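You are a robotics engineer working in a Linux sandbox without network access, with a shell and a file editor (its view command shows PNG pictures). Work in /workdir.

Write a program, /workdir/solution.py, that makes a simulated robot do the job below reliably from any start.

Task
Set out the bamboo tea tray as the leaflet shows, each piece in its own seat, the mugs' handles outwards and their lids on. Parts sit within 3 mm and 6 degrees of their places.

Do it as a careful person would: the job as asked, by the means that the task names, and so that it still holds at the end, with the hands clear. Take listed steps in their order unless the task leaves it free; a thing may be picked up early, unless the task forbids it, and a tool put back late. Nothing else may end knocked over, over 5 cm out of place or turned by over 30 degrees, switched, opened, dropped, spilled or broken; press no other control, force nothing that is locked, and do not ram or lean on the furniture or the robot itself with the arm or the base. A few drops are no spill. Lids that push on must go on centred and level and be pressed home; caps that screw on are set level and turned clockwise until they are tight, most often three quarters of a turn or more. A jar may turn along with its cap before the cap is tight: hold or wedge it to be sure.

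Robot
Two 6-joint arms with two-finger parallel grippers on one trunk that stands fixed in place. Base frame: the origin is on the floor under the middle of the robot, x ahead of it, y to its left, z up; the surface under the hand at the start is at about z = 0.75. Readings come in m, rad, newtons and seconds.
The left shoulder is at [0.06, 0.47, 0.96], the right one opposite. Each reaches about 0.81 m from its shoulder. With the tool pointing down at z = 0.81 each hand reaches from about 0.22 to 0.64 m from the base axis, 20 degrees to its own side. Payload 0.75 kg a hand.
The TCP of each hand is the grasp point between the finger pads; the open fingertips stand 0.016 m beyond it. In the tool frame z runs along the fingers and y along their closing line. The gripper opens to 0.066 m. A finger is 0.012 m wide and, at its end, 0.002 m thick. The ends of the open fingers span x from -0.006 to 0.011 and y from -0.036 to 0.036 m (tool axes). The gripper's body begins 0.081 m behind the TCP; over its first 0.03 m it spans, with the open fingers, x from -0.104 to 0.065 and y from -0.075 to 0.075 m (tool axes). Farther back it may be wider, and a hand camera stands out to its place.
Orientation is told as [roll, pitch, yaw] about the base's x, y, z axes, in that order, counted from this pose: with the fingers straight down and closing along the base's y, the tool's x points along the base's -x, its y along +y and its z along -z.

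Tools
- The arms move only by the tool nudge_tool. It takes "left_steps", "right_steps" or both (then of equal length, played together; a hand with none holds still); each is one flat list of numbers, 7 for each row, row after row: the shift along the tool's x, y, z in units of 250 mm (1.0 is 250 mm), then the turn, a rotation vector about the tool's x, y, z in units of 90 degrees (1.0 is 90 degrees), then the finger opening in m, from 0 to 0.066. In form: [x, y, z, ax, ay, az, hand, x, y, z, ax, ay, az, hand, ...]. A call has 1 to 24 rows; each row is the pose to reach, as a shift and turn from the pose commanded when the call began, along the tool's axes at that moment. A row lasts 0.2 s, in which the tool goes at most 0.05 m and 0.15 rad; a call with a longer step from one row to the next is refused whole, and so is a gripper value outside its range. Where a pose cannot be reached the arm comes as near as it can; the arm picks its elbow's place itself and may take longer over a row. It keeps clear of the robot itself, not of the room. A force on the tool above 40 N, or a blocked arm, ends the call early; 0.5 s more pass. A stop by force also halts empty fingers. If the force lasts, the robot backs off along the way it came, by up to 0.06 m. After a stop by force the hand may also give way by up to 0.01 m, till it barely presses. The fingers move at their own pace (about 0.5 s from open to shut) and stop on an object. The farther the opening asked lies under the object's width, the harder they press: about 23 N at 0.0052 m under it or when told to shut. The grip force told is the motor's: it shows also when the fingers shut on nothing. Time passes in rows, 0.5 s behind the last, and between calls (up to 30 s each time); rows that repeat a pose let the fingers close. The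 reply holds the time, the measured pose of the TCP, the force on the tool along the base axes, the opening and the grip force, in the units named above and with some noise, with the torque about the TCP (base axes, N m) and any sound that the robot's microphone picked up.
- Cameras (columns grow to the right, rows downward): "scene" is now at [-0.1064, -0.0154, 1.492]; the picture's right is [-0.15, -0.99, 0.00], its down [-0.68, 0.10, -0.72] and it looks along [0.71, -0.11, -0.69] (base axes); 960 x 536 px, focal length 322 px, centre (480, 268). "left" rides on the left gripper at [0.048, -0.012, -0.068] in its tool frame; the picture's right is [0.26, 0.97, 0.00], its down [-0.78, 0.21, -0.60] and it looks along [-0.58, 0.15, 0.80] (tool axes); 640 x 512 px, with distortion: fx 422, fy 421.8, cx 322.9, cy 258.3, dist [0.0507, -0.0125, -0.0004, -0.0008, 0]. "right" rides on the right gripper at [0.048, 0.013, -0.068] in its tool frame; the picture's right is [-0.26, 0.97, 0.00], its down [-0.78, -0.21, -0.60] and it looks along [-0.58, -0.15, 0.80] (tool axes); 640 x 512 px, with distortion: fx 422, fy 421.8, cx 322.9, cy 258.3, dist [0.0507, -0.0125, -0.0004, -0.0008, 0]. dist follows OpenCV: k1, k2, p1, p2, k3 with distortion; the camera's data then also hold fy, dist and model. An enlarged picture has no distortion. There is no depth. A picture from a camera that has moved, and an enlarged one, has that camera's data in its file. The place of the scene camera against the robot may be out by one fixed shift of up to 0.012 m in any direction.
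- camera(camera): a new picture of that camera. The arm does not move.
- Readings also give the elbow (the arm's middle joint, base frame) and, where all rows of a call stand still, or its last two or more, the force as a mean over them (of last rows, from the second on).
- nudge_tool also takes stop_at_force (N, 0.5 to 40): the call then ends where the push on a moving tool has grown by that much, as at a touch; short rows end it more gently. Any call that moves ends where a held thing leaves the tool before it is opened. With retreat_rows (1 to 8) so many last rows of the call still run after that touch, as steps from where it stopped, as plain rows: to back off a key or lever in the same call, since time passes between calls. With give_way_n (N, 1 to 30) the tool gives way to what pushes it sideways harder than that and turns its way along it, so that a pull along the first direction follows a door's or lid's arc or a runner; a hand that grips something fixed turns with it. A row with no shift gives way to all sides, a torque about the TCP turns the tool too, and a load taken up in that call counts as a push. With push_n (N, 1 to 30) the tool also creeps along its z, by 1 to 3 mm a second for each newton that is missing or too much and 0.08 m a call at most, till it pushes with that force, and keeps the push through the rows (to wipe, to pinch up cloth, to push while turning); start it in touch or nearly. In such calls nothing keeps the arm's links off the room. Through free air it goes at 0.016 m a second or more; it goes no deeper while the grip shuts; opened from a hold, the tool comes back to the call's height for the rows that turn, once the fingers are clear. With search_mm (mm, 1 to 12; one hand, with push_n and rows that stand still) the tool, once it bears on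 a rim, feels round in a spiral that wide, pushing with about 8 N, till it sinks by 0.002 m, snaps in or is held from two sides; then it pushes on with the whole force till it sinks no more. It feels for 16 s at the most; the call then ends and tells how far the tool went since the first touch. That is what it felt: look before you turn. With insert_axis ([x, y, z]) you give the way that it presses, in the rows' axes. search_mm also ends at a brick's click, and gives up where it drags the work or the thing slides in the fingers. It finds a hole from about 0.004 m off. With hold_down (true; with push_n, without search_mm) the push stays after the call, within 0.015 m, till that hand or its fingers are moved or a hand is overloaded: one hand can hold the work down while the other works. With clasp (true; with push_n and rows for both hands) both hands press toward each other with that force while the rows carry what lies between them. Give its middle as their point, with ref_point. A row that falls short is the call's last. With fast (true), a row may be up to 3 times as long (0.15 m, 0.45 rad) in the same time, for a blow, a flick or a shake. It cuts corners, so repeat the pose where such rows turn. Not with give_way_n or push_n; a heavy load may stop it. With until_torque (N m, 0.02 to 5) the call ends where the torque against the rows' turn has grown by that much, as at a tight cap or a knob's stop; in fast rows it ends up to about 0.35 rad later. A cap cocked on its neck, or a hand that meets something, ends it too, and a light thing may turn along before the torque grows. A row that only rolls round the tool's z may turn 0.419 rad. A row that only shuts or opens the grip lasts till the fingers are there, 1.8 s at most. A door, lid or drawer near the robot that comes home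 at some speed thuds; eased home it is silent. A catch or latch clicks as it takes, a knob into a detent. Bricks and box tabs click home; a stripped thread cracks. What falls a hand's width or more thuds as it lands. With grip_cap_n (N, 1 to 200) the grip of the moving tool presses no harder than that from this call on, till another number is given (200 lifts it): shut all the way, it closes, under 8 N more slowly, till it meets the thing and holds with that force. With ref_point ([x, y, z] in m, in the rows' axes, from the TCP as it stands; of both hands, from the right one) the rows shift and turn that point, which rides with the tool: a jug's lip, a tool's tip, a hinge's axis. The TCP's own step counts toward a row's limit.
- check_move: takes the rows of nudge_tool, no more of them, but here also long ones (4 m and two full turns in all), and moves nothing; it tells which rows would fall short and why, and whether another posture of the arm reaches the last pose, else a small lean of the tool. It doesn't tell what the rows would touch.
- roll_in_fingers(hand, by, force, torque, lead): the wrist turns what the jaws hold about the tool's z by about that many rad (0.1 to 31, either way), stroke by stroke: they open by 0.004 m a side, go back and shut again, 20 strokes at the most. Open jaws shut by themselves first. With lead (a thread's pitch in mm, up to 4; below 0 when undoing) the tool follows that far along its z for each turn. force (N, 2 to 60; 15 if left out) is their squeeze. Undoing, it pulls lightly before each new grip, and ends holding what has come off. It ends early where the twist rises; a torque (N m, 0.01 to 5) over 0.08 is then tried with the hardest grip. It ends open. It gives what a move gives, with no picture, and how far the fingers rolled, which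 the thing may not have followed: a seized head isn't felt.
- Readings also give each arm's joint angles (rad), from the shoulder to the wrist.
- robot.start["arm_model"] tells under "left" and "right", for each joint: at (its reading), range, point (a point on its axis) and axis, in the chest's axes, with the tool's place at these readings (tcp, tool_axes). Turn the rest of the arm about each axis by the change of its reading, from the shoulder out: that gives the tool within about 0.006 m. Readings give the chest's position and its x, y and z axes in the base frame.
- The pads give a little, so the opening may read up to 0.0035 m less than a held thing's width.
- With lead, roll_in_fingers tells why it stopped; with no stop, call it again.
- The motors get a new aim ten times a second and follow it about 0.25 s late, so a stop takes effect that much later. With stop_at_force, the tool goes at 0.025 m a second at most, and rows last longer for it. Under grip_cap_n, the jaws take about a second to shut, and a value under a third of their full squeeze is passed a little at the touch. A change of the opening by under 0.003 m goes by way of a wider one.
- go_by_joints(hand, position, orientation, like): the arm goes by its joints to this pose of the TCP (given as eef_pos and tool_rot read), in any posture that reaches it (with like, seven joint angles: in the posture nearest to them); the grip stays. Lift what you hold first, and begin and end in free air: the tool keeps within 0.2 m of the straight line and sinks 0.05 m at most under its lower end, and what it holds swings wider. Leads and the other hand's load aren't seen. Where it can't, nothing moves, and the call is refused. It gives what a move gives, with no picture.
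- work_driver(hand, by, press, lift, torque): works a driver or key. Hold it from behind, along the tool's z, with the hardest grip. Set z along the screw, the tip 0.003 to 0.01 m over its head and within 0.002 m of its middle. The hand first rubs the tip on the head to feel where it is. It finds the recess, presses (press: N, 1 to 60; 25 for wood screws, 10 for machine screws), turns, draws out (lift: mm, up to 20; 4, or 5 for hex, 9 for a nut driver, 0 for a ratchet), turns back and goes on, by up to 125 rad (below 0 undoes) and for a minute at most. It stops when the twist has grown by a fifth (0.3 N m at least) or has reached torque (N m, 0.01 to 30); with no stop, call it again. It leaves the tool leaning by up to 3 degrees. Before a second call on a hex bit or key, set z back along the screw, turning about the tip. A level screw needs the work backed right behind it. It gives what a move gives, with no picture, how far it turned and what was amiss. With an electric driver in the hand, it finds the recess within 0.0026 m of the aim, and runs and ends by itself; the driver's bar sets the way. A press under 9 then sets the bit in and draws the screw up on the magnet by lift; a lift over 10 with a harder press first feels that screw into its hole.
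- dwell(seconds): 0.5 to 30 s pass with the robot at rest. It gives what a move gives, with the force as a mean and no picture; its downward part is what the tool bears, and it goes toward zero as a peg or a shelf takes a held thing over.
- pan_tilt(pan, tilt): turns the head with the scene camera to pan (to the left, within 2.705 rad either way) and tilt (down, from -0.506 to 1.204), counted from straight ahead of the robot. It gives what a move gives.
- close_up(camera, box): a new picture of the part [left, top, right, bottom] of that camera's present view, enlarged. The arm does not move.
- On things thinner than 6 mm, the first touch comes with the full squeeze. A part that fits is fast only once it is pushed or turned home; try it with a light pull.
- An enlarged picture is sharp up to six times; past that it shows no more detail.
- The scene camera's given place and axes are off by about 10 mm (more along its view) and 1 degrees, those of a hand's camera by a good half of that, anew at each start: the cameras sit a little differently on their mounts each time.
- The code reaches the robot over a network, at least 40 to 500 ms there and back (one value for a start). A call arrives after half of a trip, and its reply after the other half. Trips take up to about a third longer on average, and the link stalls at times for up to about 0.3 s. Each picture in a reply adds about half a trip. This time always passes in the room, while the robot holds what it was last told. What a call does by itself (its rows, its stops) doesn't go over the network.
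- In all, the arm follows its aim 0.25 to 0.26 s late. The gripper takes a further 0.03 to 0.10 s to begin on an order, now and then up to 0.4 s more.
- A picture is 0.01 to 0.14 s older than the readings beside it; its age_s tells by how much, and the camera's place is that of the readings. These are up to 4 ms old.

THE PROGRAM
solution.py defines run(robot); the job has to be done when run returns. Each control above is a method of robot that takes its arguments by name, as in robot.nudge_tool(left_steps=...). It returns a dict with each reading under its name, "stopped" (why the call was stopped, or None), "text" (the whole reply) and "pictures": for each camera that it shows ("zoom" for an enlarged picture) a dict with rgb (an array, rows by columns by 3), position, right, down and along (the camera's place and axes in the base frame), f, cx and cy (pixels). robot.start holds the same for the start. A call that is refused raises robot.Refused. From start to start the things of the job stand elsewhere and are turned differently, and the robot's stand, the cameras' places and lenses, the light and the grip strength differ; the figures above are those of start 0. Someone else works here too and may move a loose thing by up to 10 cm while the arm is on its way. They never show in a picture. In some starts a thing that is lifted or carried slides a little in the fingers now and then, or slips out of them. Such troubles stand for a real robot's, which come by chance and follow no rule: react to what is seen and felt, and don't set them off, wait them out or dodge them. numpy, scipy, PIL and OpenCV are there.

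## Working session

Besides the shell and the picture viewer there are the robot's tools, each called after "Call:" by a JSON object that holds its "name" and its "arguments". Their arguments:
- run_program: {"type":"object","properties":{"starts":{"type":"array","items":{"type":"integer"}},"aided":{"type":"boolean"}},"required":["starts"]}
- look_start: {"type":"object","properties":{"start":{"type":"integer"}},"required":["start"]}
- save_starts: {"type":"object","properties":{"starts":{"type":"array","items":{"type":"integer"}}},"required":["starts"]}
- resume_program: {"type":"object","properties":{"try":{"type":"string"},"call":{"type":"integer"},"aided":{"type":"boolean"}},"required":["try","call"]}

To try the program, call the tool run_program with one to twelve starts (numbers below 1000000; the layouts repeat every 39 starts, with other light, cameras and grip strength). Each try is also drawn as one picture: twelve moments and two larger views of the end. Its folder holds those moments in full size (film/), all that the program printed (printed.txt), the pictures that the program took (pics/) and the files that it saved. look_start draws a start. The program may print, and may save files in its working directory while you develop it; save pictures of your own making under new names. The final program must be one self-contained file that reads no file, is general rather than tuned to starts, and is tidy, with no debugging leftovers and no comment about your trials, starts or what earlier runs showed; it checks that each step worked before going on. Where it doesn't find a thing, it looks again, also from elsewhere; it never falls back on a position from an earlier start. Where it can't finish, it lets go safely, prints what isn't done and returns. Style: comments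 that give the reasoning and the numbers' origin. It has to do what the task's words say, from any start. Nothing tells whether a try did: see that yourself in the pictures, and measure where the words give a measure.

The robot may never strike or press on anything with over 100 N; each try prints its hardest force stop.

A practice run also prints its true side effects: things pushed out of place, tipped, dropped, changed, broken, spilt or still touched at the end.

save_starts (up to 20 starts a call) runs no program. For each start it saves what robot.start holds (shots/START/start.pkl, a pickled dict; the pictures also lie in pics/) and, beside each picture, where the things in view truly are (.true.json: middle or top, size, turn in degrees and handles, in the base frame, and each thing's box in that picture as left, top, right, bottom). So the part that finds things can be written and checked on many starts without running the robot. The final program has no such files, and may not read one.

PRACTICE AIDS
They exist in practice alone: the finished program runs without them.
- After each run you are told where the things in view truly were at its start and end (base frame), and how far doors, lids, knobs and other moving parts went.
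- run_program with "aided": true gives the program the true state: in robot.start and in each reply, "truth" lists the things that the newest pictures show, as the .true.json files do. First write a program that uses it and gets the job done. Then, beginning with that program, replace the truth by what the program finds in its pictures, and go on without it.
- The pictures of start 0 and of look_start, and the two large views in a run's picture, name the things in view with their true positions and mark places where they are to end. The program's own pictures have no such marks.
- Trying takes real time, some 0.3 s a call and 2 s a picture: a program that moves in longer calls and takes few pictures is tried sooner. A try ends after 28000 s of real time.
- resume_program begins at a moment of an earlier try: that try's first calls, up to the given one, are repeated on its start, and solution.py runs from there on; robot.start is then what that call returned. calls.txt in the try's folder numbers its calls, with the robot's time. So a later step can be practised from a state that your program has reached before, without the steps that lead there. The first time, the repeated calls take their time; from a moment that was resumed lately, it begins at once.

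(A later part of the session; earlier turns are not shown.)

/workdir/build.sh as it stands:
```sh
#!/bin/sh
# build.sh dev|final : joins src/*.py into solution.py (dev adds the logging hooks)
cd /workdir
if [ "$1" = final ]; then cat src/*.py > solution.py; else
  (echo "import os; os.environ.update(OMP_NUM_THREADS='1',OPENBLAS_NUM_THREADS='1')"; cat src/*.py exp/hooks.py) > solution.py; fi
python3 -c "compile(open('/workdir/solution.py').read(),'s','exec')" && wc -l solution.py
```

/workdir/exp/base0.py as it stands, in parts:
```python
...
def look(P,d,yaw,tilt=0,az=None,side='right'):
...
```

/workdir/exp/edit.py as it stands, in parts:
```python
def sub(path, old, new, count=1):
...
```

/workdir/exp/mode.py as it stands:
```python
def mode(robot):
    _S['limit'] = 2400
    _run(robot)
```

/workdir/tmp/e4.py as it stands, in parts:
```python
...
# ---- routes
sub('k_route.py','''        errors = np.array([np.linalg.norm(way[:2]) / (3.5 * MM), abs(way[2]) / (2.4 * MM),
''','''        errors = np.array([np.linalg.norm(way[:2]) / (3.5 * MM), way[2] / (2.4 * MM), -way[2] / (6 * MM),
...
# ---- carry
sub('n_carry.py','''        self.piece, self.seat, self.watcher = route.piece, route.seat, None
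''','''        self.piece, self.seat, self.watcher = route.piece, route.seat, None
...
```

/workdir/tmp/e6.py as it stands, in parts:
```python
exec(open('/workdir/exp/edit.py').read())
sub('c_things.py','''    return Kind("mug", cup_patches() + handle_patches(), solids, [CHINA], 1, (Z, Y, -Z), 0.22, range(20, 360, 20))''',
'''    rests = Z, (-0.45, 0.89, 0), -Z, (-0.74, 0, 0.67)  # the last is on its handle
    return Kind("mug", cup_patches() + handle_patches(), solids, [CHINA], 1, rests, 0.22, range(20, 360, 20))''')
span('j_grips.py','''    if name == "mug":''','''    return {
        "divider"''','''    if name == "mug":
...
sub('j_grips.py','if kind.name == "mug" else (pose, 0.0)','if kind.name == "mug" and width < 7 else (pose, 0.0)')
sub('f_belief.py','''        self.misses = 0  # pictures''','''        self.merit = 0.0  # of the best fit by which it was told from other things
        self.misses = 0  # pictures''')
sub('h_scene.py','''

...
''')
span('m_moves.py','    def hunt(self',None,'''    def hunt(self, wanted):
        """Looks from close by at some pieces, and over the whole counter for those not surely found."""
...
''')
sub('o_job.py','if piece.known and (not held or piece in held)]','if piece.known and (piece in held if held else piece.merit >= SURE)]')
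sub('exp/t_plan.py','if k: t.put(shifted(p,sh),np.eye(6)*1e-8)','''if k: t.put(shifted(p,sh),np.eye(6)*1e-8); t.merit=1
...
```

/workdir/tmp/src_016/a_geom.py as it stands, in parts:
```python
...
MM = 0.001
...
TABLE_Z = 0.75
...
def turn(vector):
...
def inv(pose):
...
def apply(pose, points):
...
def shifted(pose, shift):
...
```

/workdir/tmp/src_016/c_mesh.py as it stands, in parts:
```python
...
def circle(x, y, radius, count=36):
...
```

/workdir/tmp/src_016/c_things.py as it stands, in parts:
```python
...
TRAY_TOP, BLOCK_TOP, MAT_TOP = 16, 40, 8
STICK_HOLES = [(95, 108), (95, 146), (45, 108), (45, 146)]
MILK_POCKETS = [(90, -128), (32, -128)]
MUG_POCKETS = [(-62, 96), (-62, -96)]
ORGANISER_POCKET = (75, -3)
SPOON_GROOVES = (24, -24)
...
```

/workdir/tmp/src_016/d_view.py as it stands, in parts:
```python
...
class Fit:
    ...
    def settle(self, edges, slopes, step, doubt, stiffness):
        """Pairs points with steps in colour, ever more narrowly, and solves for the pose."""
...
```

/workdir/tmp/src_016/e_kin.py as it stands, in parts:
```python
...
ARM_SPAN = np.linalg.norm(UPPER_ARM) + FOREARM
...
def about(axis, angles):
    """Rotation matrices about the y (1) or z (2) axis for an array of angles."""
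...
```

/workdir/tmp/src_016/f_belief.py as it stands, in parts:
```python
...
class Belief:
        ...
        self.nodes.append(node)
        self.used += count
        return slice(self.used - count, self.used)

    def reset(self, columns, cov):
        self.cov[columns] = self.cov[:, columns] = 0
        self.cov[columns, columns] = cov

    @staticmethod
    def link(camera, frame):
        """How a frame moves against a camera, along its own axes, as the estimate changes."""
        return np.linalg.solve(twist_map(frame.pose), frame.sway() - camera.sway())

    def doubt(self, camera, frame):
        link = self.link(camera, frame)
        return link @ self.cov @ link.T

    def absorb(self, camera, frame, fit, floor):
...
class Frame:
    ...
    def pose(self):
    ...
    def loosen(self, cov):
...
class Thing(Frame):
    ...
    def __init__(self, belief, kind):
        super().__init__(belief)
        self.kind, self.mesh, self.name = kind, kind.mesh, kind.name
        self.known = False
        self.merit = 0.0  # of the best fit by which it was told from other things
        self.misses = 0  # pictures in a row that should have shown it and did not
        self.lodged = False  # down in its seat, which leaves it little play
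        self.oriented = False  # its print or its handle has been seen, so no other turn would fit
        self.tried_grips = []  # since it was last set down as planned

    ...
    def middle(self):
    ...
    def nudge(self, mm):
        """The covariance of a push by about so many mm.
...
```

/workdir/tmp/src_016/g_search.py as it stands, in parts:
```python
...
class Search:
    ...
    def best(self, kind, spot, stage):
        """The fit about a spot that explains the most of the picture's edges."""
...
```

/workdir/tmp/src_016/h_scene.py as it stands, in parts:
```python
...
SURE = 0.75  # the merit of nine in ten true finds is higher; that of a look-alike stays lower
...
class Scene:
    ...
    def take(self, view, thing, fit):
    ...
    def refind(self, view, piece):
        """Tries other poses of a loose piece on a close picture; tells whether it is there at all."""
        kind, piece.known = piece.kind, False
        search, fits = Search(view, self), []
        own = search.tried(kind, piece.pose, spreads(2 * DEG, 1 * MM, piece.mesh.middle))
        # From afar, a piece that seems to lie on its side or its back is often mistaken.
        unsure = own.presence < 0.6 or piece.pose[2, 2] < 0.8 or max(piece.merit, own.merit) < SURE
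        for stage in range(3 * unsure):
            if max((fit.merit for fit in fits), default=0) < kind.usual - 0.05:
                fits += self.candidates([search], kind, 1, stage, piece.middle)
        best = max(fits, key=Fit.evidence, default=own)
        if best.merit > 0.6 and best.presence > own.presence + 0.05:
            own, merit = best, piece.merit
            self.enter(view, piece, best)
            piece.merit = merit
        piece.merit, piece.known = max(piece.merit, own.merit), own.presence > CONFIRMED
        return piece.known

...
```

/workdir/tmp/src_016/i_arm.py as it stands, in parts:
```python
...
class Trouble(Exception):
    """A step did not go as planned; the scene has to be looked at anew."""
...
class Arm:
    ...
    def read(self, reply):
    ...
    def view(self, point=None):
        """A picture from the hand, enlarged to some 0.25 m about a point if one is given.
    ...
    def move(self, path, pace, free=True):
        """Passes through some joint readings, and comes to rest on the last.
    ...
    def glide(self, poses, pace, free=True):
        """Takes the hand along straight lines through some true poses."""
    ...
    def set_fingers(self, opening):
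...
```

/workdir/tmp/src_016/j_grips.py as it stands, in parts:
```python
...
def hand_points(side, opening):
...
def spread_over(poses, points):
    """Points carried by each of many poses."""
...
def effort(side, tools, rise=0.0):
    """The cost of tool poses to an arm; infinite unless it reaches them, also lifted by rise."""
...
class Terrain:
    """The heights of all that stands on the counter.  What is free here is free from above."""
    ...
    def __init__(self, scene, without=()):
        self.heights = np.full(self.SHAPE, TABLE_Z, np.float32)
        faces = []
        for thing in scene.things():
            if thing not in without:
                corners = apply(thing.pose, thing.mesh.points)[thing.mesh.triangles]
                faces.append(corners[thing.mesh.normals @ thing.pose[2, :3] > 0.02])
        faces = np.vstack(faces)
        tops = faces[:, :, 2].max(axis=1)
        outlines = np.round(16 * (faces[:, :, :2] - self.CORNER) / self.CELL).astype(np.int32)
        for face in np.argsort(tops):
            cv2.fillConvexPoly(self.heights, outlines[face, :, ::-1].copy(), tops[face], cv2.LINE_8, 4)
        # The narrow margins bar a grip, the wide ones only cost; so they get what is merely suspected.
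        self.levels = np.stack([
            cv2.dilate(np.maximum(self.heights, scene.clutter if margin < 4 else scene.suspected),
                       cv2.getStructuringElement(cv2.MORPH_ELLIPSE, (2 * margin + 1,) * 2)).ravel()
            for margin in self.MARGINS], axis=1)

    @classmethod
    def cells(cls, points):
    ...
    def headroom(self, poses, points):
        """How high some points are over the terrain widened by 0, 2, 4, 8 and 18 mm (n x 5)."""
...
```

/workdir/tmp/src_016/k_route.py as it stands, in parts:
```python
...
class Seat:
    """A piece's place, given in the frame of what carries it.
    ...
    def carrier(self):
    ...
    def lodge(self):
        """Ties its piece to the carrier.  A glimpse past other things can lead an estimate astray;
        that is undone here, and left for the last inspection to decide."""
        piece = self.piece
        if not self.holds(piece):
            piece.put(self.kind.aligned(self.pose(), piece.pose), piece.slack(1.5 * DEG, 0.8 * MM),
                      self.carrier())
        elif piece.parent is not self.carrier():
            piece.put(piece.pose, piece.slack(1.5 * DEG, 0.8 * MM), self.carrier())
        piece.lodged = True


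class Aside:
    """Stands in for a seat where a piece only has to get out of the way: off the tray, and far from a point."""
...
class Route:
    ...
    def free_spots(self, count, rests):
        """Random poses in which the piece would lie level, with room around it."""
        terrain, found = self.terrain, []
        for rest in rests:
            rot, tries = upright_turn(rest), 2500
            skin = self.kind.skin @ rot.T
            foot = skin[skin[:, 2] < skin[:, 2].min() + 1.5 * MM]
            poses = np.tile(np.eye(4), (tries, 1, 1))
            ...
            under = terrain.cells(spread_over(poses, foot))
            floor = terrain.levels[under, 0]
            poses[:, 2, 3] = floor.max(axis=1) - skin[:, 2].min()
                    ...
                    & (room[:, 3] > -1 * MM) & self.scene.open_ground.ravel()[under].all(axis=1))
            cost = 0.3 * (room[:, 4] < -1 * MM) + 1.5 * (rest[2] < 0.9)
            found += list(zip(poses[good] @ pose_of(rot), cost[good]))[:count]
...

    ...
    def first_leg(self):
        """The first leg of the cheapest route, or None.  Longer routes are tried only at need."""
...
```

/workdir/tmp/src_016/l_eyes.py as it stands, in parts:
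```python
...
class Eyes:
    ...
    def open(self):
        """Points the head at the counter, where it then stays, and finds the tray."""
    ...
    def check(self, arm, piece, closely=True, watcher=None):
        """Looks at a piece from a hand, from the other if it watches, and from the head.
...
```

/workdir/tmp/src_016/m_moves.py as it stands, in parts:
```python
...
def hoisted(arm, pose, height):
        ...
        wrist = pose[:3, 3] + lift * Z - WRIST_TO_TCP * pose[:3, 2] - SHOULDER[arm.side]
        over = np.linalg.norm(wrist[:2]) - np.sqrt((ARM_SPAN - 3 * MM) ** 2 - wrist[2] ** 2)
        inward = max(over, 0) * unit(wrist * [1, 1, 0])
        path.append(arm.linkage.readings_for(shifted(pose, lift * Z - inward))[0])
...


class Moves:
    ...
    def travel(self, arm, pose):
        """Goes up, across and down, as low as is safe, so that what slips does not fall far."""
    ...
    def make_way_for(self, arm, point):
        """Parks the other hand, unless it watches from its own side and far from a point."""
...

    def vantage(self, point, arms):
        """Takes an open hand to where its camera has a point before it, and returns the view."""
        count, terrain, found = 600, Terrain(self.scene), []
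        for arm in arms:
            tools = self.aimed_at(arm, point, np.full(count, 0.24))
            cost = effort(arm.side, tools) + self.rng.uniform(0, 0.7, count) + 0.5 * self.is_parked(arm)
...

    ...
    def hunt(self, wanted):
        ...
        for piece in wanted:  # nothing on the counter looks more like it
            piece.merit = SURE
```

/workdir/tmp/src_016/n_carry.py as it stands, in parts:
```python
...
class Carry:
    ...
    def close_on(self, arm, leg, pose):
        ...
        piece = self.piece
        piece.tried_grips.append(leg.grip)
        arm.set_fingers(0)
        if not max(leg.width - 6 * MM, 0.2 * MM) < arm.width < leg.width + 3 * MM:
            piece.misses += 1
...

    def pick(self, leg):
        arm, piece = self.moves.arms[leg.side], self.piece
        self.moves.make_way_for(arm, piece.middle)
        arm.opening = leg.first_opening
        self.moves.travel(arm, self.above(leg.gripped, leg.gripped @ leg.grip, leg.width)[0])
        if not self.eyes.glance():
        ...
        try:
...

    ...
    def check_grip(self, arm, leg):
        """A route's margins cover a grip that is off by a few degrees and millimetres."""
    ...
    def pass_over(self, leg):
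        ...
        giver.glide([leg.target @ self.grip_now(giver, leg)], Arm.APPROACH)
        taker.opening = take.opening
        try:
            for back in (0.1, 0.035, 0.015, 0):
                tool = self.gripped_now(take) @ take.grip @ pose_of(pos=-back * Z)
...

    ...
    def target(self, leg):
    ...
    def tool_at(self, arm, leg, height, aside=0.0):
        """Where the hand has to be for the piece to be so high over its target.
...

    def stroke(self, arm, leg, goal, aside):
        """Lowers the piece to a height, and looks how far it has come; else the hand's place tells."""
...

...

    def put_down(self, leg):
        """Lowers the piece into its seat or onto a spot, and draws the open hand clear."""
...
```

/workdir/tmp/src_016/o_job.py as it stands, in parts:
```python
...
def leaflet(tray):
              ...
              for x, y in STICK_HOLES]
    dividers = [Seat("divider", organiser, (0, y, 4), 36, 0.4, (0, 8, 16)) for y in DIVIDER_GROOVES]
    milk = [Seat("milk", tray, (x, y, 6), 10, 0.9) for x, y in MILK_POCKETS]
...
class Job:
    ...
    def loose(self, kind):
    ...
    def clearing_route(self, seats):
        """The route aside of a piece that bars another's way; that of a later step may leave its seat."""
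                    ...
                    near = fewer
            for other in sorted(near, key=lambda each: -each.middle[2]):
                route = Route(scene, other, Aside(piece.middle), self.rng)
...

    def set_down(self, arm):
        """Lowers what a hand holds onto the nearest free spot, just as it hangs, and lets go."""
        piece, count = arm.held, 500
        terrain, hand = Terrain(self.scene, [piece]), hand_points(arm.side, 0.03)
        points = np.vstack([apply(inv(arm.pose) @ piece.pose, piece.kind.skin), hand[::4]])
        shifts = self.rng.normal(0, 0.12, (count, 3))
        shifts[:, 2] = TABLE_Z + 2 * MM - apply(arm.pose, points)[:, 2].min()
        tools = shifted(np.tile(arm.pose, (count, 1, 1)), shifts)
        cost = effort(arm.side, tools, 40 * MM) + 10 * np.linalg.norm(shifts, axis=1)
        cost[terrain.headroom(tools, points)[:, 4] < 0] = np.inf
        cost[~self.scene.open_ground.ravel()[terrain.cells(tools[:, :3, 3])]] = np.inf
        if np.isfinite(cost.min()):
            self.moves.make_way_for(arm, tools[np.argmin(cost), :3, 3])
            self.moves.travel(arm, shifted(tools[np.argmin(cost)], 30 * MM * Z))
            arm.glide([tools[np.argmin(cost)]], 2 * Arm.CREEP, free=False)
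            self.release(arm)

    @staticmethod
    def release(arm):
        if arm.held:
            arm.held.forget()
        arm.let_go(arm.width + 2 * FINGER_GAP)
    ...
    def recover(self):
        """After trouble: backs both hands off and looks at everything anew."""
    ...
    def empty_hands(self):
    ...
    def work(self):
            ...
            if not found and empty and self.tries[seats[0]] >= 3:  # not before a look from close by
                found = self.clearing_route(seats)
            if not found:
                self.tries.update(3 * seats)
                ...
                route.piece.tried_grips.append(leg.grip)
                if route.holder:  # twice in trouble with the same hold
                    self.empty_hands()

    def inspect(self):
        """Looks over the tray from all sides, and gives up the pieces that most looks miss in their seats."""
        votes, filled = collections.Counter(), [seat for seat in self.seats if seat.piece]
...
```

```bash
cd /workdir && cat > tmp/e17.py <<'EOF'
exec(open('/workdir/exp/edit.py').read())
# A
sub('c_things.py', 'STICK_HOLES = [(95, 108), (95, 146), (45, 108), (45, 146)]', 'STICK_HOLES = [(x, y) for x in (95, 45) for y in (107.7, 145.7)]')
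sub('c_things.py', 'MILK_POCKETS = [(90, -128), (32, -128)]', 'MILK_POCKETS = [(90, -128.3), (32, -128.3)]')
sub('c_things.py', 'ORGANISER_POCKET = (75, -3)', 'ORGANISER_POCKET = (75, -3.8)')
sub('o_job.py', 'Seat("divider", organiser, (0, y, 4)', 'Seat("divider", organiser, (-0.3, y, 4)')
# B
span('n_carry.py', '    def stroke(self', '    def put_down(self', '''    def stroke(self, arm, leg, goal, aside=0.0):
        """Lowers the piece to a height, and looks how far it has come; else the hand's place tells."""
        arm.glide([self.tool_at(arm, leg, goal, aside)], Arm.CREEP, free=False)
        self.inside = self.piece.lodged = True
        self.piece.loosen(self.piece.nudge(0.5))
        self.seat.carrier().loosen(self.seat.carrier().nudge(0.3))
        self.eyes.check(arm, self.piece, False, self.watcher)
        return self.height(leg)

    def descend(self, arm, leg, rim, aside):
        """Lowers the piece past a rim, and on for as long as it follows; returns its height."""
        goal, needed, home = rim - 4 * MM, rim - 2.2 * MM, leg.drop + 2 * MM
        while True:
            height = self.stroke(arm, leg, goal if goal > home else leg.drop, aside)
            if not home < height < needed:
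                break
            goal, needed, aside = height - 11 * MM, height - min(5 * MM, 0.3 * (height - leg.drop)), 0.0
        if home < height < min(home + 2.5 * MM, rim - 1.5 * MM):  # the joints' friction leaves as much
            height = self.stroke(arm, leg, leg.drop - 2 * MM)
        return height

    def insert(self, arm, leg):
        """Lowers the piece into its seat in short strokes, each checked by a look.

        The hand scatters by half a millimetre, about as much as the tightest seats allow.
        A stroke that a rim stops presses with a few newtons only, and is tried anew, aimed against
        the way it drifted.  After the third the aim spirals outward, in case the estimate is off.
        """
        seat, piece = self.seat, self.piece
        rim, height, drift = seat.depth, seat.depth, np.zeros(3)
        for attempt in range(20):
            aside = 0.3 * MM * np.sqrt(max(attempt - 2, 0)) * turn(2.4 * attempt * Z)[0] - drift
            if attempt:
                arm.glide([shifted(arm.pose, max(rim + 6 * MM - height, 0) * Z)], 1.5 * Arm.CREEP, free=False)
                self.inside = piece.lodged = rim < seat.depth
            arm.glide([self.tool_at(arm, leg, rim + 4 * MM, aside)], 1.5 * Arm.CREEP, free=not self.inside)
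            if attempt % 6 == 5:
                self.check_grip(arm, leg)
            else:
                self.eyes.check(arm, piece, attempt % 3 == 0, self.watcher)
            arm.settle(self.tool_at(arm, leg, rim + 3 * MM, aside), seat.slack,
                       apply(inv(arm.pose), piece.pose[:3, 3]), 2 if self.inside else 4)
            height = self.descend(arm, leg, rim, aside)
            if height <= leg.drop + 2 * MM:
                return
            if height > seat.depth - 2.2 * MM:  # it met the rim after 0.6 of the stroke
                strayed = (piece.pose - self.target(leg))[:3, 3] - aside
                drift = (drift + 0.6 * np.clip(strayed * [1, 1, 0], -2.5 * MM, 2.5 * MM)) / 2
            # A piece that is stopped farther down is tried from there, and every third time from the top.
            rim = height if height < seat.depth - 8 * MM and attempt % 3 != 1 else seat.depth
        raise Trouble(f"the {piece.name} does not go into its seat")

''')
# C
sub('h_scene.py', '''        if best.merit > 0.6 and best.presence > own.presence + 0.05:
''', '''        axis = np.outer([0, 2 * kind.mesh.middle[2]], Z)  # a mug's turn about it is left to read_handle
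        spun = kind.twins and np.abs(apply(best.pose, axis) - apply(own.pose, axis)).max() < 6 * MM
        if best.merit > 0.6 and best.presence > own.presence + 0.05 and not (spun and piece.oriented):
''')
# D
sub('m_moves.py', '''        over = np.linalg.norm(wrist[:2]) - np.sqrt((ARM_SPAN - 3 * MM) ** 2 - wrist[2] ** 2)
''', '''        # With the elbow straight, the joints' friction reads as a force that stops the move.
        span = ARM_SPAN - min(3 * MM + 0.2 * lift, 25 * MM)
        over = np.linalg.norm(wrist[:2]) - np.sqrt(span ** 2 - wrist[2] ** 2)
''')
# E
sub('m_moves.py', '''    def vantage(self, point, arms):
        """Takes an open hand to where its camera has a point before it, and returns the view."""
        count, terrain, found = 600, Terrain(self.scene), []
        for arm in arms:
''', '''    def vantage(self, point, arms):
        """Takes an empty hand to where its camera has a point before it, and returns the view."""
        count, terrain, found = 600, Terrain(self.scene), []
        for arm in (arm for arm in arms if not arm.held):
''')
span('o_job.py', '    def set_down(self', '    @staticmethod\n    def release', '''    def set_down(self, arm):
        """Lowers what a hand holds onto a low and roomy spot near it, just as it hangs, and lets go."""
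        count, terrain = 1500, Terrain(self.scene, [arm.held])
        skin = apply(inv(arm.pose) @ arm.held.pose, arm.held.kind.skin)
        shifts = self.rng.normal(0, 0.14, (count, 3)) * [1, 1, 0]
        tools = shifted(np.tile(arm.pose, (count, 1, 1)), shifts)
        tools[:, :3, :3] = about(2, self.rng.uniform(-0.6, 0.6, count)) @ arm.pose[:3, :3]
        room = terrain.headroom(tools, np.vstack([skin, hand_points(arm.side, 0.03)[::4]]))
        tools[:, 2, 3] -= room[:, 2] - 2 * MM
        fall = spread_over(tools, skin)[..., 2].min(axis=1) - TABLE_Z
        cost = (effort(arm.side, tools, 40 * MM) + 5 * np.linalg.norm(shifts, axis=1) + fall / (4 * MM)
                + 2 * (room[:, 4] < room[:, 2] - 3 * MM))
        cost[~self.scene.open_ground.ravel()[terrain.cells(tools[:, :3, 3])]] = np.inf
        if np.isfinite(cost.min()):
            tool = tools[np.argmin(cost)]
            self.moves.make_way_for(arm, tool[:3, 3])
            self.moves.travel(arm, shifted(tool, 30 * MM * Z))
            arm.glide([tool], 2 * Arm.CREEP, free=False)
            self.release(arm)

''')
# F
sub('j_grips.py', '''            for margin in self.MARGINS], axis=1)
''', '''            for margin in self.MARGINS], axis=1)
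        self.lows = cv2.erode(self.heights, np.ones((5, 5))).ravel()  # the lowest within 4 mm
''')
span('k_route.py', '            floor = terrain.levels[under, 0]', '            cost = 0.3 * (room', '''            floor = terrain.levels[under, 0].max(axis=1)
            poses[:, 2, 3] = floor - skin[:, 2].min()
            room = terrain.headroom(poses, skin)
            # The foot may bridge a pocket, if it is borne near its edge in each of eight directions.
            outward = (foot - foot.mean(axis=0))[:, :2] @ circle(0, 0, 1, 8).T
            borne = (terrain.lows[under] > floor[:, None] - 1 * MM) @ (outward >= 0.7 * outward.max(axis=0))
            good = (borne.all(axis=1) & (floor < TABLE_Z + 17 * MM) & (room[:, 3] > -1 * MM)
                    & self.scene.open_ground.ravel()[under].all(axis=1))
''')
# G
sub('n_carry.py', '''        piece = self.piece
        piece.tried_grips.append(leg.grip)
        arm.set_fingers(0)''', '''        piece = self.piece
        arm.set_fingers(0)''')
sub('n_carry.py', '''        arm, piece = self.moves.arms[leg.side], self.piece
        self.moves.make_way_for(arm, piece.middle)
''', '''        arm, piece = self.moves.arms[leg.side], self.piece
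        piece.tried_grips.append(leg.grip)
        self.moves.make_way_for(arm, piece.middle)
''')
sub('n_carry.py', '''        taker.opening = take.opening
''', '''        taker.opening = take.opening
        self.piece.tried_grips.append(take.grip)
''')
# H
sub('f_belief.py', '''        self.tried_grips = []''', '''        self.handled = False  # a hand has gone for it
        self.tried_grips = []''')
sub('n_carry.py', '''        piece.tried_grips.append(leg.grip)
        self.moves.make_way_for(arm, piece.middle)
''', '''        piece.handled = True
        piece.tried_grips.append(leg.grip)
        self.moves.make_way_for(arm, piece.middle)
''')
span('o_job.py', '            for other in sorted(near, key=lambda each: -each.middle[2]):', '    def set_down(self', '''            found = self.route_aside(sorted(near, key=lambda each: -each.middle[2]), piece.middle)
            if found:
                return found
        return None

    def uncovering_route(self, seats):
        """The route aside of a piece that may hide one that no look has found; tall and far ones hide most."""
        if all(piece.known for seat in seats for piece in self.loose(seat.kind)):
            return None
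        shadows = {piece: (piece.middle[2] - TABLE_Z) * piece.kind.girth * piece.middle[0]
                   for piece in self.scene.pieces
                   if piece.known and not (piece.handled or piece.lodged or piece.kind.is_slim)}
        return self.route_aside(sorted(shadows, key=shadows.get, reverse=True))

    def route_aside(self, pieces, point=None):
        """The route of the first of some pieces that can be taken away from a point, or from where it is."""
        for piece in pieces:
            route = Route(self.scene, piece, Aside(piece.middle if point is None else point), self.rng)
            leg = route.first_leg()
            if leg:
                return route, leg
        return None

''')
sub('o_job.py', '''                found = self.clearing_route(seats)
''', '''                found = self.clearing_route(seats) or self.uncovering_route(seats)
''')
sub('o_job.py', '''                if route.holder:  # twice in trouble with the same hold
                    self.empty_hands()
''', '''                if route.holder:  # twice in trouble with the same hold
                    self.empty_hands()
            elif route.seat not in seats:
                self.recover()
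''')
sub('m_moves.py', '''            piece.merit = SURE
''', '''            piece.merit, piece.known = SURE, piece.known and piece.misses < 2
''')
EOF
python3 tmp/e17.py && sed -i 's/2400/3200/' exp/mode.py && grep -n "def circle" -A6 src/c_mesh.py && cat src/e_kin.py && (CAL=1 V=1 python3 exp/t_plan.py 016_start5 016_start6 2>&1 | cut -c1-900)
```

```text
6:def circle(x, y, radius, count=36):
7-    a = np.arange(count) * 2 * np.pi / count
8-    return np.column_stack([x + radius * np.cos(a), y + radius * np.sin(a)])
9-
10-
11-def oblong(x, y, size_x, size_y, corner=0.0):
12-    """A rectangle about (x, y), with rounded corners if asked."""
# --------------------------------------------------------------------------
# The arms' geometry, from robot.start["arm_model"]: waist, shoulder, elbow,
# forearm roll, wrist pitch and wrist roll.  Here both arms count their angles
# alike; the left arm's readings have the opposite sign at three joints.
# --------------------------------------------------------------------------

SHOULDER = {"left": np.array([0.06, 0.47, 0.96]), "right": np.array([0.06, -0.47, 0.96])}
READING_SIGN = {"left": np.array([-1, 1, 1, -1, 1, -1]), "right": np.ones(6)}
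UPPER_ARM = np.array([0.0596, 0.0, 0.30])
FOREARM = 0.30
ARM_SPAN = np.linalg.norm(UPPER_ARM) + FOREARM
WRIST_TO_TCP = 0.1998
# The joints' ranges, a little narrowed: a row beyond them would change the aim in an untold way.
JOINT_RANGE = np.array([[-3.05, -1.8, 0.22, -3.05, -1.8, -3.05], [3.05, 1.21, 3.0, 3.05, 2.15, 3.05]])
FINGERS_DOWN = np.diag([-1.0, 1.0, -1.0])  # the tool's axes at roll, pitch and yaw zero


def about(axis, angles):
    """Rotation matrices about the y (1) or z (2) axis for an array of angles."""
    i, j = (axis + 1) % 3, (axis + 2) % 3
    out = np.zeros(np.shape(angles) + (3, 3))
    out[..., axis, axis] = 1
    out[..., i, i] = out[..., j, j] = np.cos(angles)
    out[..., j, i] = np.sin(angles)
    out[..., i, j] = -out[..., j, i]
    return out


def chain(side, joints):
    """The tool's pose, and each joint's axis and a point on it."""
    rot, place = np.eye(3), SHOULDER[side]
    axes, places = [], []
    links = (0 * Z, UPPER_ARM, FOREARM * Z, 0 * Z, 0 * Z, WRIST_TO_TCP * Z)
    for angle, axis, link in zip(joints, (2, 1, 1, 2, 1, 2), links):
        axes.append(rot[:, axis])
        places.append(place)
        rot = rot @ about(axis, angle)
        place = place + rot @ link
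    return pose_of(rot, place), np.array(axes), np.array(places)


def joint_twists(axes, places):
    """The tool's twist for a turn of each joint (6 x 6)."""
    return np.vstack([axes.T, np.cross(places, axes).T])


def joints_for(side, poses):
    """Joint angles (elbow up, wrist bent down) for tool poses, and the reach to spare."""
    wrist = poses[..., :3, 3] - WRIST_TO_TCP * poses[..., :3, 2] - SHOULDER[side]
    waist = np.arctan2(wrist[..., 1], wrist[..., 0])
    span = np.linalg.norm(wrist, axis=-1)
    upper, crank = np.linalg.norm(UPPER_ARM), np.arctan2(UPPER_ARM[0], UPPER_ARM[2])
    bend = np.arccos(np.clip((span ** 2 - upper ** 2 - FOREARM ** 2) / (2 * upper * FOREARM), -1, 1))
    shoulder = (np.arccos(wrist[..., 2] / span) - crank
                - np.arctan2(FOREARM * np.sin(bend), upper + FOREARM * np.cos(bend)))
    elbow = bend + crank
    rest = np.swapaxes(about(2, waist) @ about(1, shoulder + elbow), -1, -2) @ poses[..., :3, :3]
    joints = np.stack([waist, shoulder, elbow, np.arctan2(rest[..., 1, 2], rest[..., 0, 2]),
                       np.arccos(np.clip(rest[..., 2, 2], -1, 1)),
                       np.arctan2(rest[..., 2, 1], -rest[..., 2, 0])], axis=-1)
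    return joints, ARM_SPAN - span


def weight_torques(tool, axes, places, load=0.0):
    """What the links' weight puts on each joint (N m); masses as on arms of this size."""
    elbow, wrist = places[2], places[3]
    masses = [(0.8, 0.35 * places[1] + 0.65 * elbow, 2), (0.75, 0.35 * elbow + 0.65 * wrist, 4),
              (0.7, tool[:3, 3] - 0.11 * tool[:3, 2] - 0.012 * tool[:3, 0], 6),
              (load, tool[:3, 3], 6)]
    torques = np.zeros(6)
    for mass, point, count in masses:
        arms = point - places[:count]
        torques[:count] += 9.81 * mass * (axes[:count, 1] * arms[:, 0] - axes[:count, 0] * arms[:, 1])
    return torques


def read_pose(reading, side):
    rot = Rotation.from_euler("xyz", reading[side + "_tool_rot"]).as_matrix() @ FINGERS_DOWN
    return pose_of(rot, reading[side + "_eef_pos"])


== 016_start5 [590. 106.]
  CLEAR green carton for milk R0.8 w43 30>30 relay 14s
  legs 25 worst [(10.3, 'organiser'), (5.9, 'divider'), (5.8, 'divider'), (5.5, 'green carton'), (5.3, 'coffee stick')] 82s
org:R10.3 w4 30>30 relay | org:L2.3 w4 20>20 | cof:R5.1 w12 20>40 H L0.0 w12 30>50 | cof:R5.3 w12 50>40 H L0.0 w12 30>20 | sug:L1.5 w12 50>50 | sug:R5.1 w12 50>40 H L0.0 w12 30>20 | div:R5.8 w4 30>40 H L0.0 w4 30>40 | div:R5.9 w4 20>40 H L0.0 w4 30>50 | mil:R0.7 w39 25>40 | gre:R0.8 w43 30>30 relay | mil:R3.9 w39 50>50 | red:R4.5 w43 21>20 relay | red:L1.5 w43 30>30 d15 | yel:R5.0 w43 11>10 relay | yel:L2.0 w43 40>40 d22 | gre:R5.5 w27 20>20 relay | gre:L2.8 w43 50>50 d22 | spo:L0.9 w6 34>0 | spo:L4.3 w5 11>10 | mug:L1.0 w5 20>20 | mug:L1.6 w5 30>30 | inf:L0.5 w56 30>30 | inf:L0.0 w56 0>0 | lid:L0.3 w16 5>20 | lid:L0.0 w16 1>0 82s
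== 016_start6 [493. 108.]
  unknown spoon
  legs 22 worst [(5.8, 'divider'), (5.8, 'divider'), (5.1, 'coffee stick'), (4.3, 'sugar stick'), (3.6, 'organiser')] 30s
org:R3.6 w42 20>20 relay | org:L0.3 w42 20>20 | cof:L2.2 w12 50>50 | cof:R5.1 w12 50>40 H L0.0 w12 30>20 | sug:L0.8 w12 40>40 | sug:L4.3 w12 60>60 | div:R5.8 w4 29>40 H L0.0 w4 30>40 | div:R5.8 w4 20>40 H L0.0 w4 30>50 | mil:R0.5 w39 30>30 | mil:R0.3 w39 20>20 | red:R3.1 w27 0>0 relay | red:L0.2 w27 10>10 | yel:R3.0 w27 10>10 relay | yel:L0.4 w27 20>20 | gre:L1.2 w27 30>30 | spo:L0.4 w6 5>0 | NONE ['spoon'] | mug:L0.2 w5 0>0 | mug:L0.3 w5 0>0 | inf:L0.2 w56 10>10 | inf:L0.0 w56 0>0 | lid:L0.1 w16 10>10 | lid:L0.0 w16 0>0 30s
```

```bash
cd /workdir && ./build.sh dev && python3 -m pyflakes solution.py 2>/dev/null | head; grep -h END runs/016_*/log.txt; free -m; rm -f STOP; df -h /workdir | tail -1; du -sh runs; (nohup sh -c 'for i in $(seq 1 150); do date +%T; free -m | sed -n 2p; sleep 60; done' > tmp/mem.log 2>&1 &) ; cp -r src tmp/src_017
```

```text
3442 solution.py
2400.4 c1335 END cpu 350
1655.0 c1005 END cpu 245
1991.5 c1192 END cpu 400
1562.4 c951 END cpu 241
2406.5 c1245 END cpu 369
2181.9 c1121 END cpu 312
2402.3 c1345 END cpu 387
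2403.7 c784 END cpu 881
               total        used        free      shared  buff/cache   available
Mem:            3987         317        3744          13          96        3669
Swap:              0           0           0
/dev/vda        252G  6.9G   75G   9% /
5.3G	runs
```

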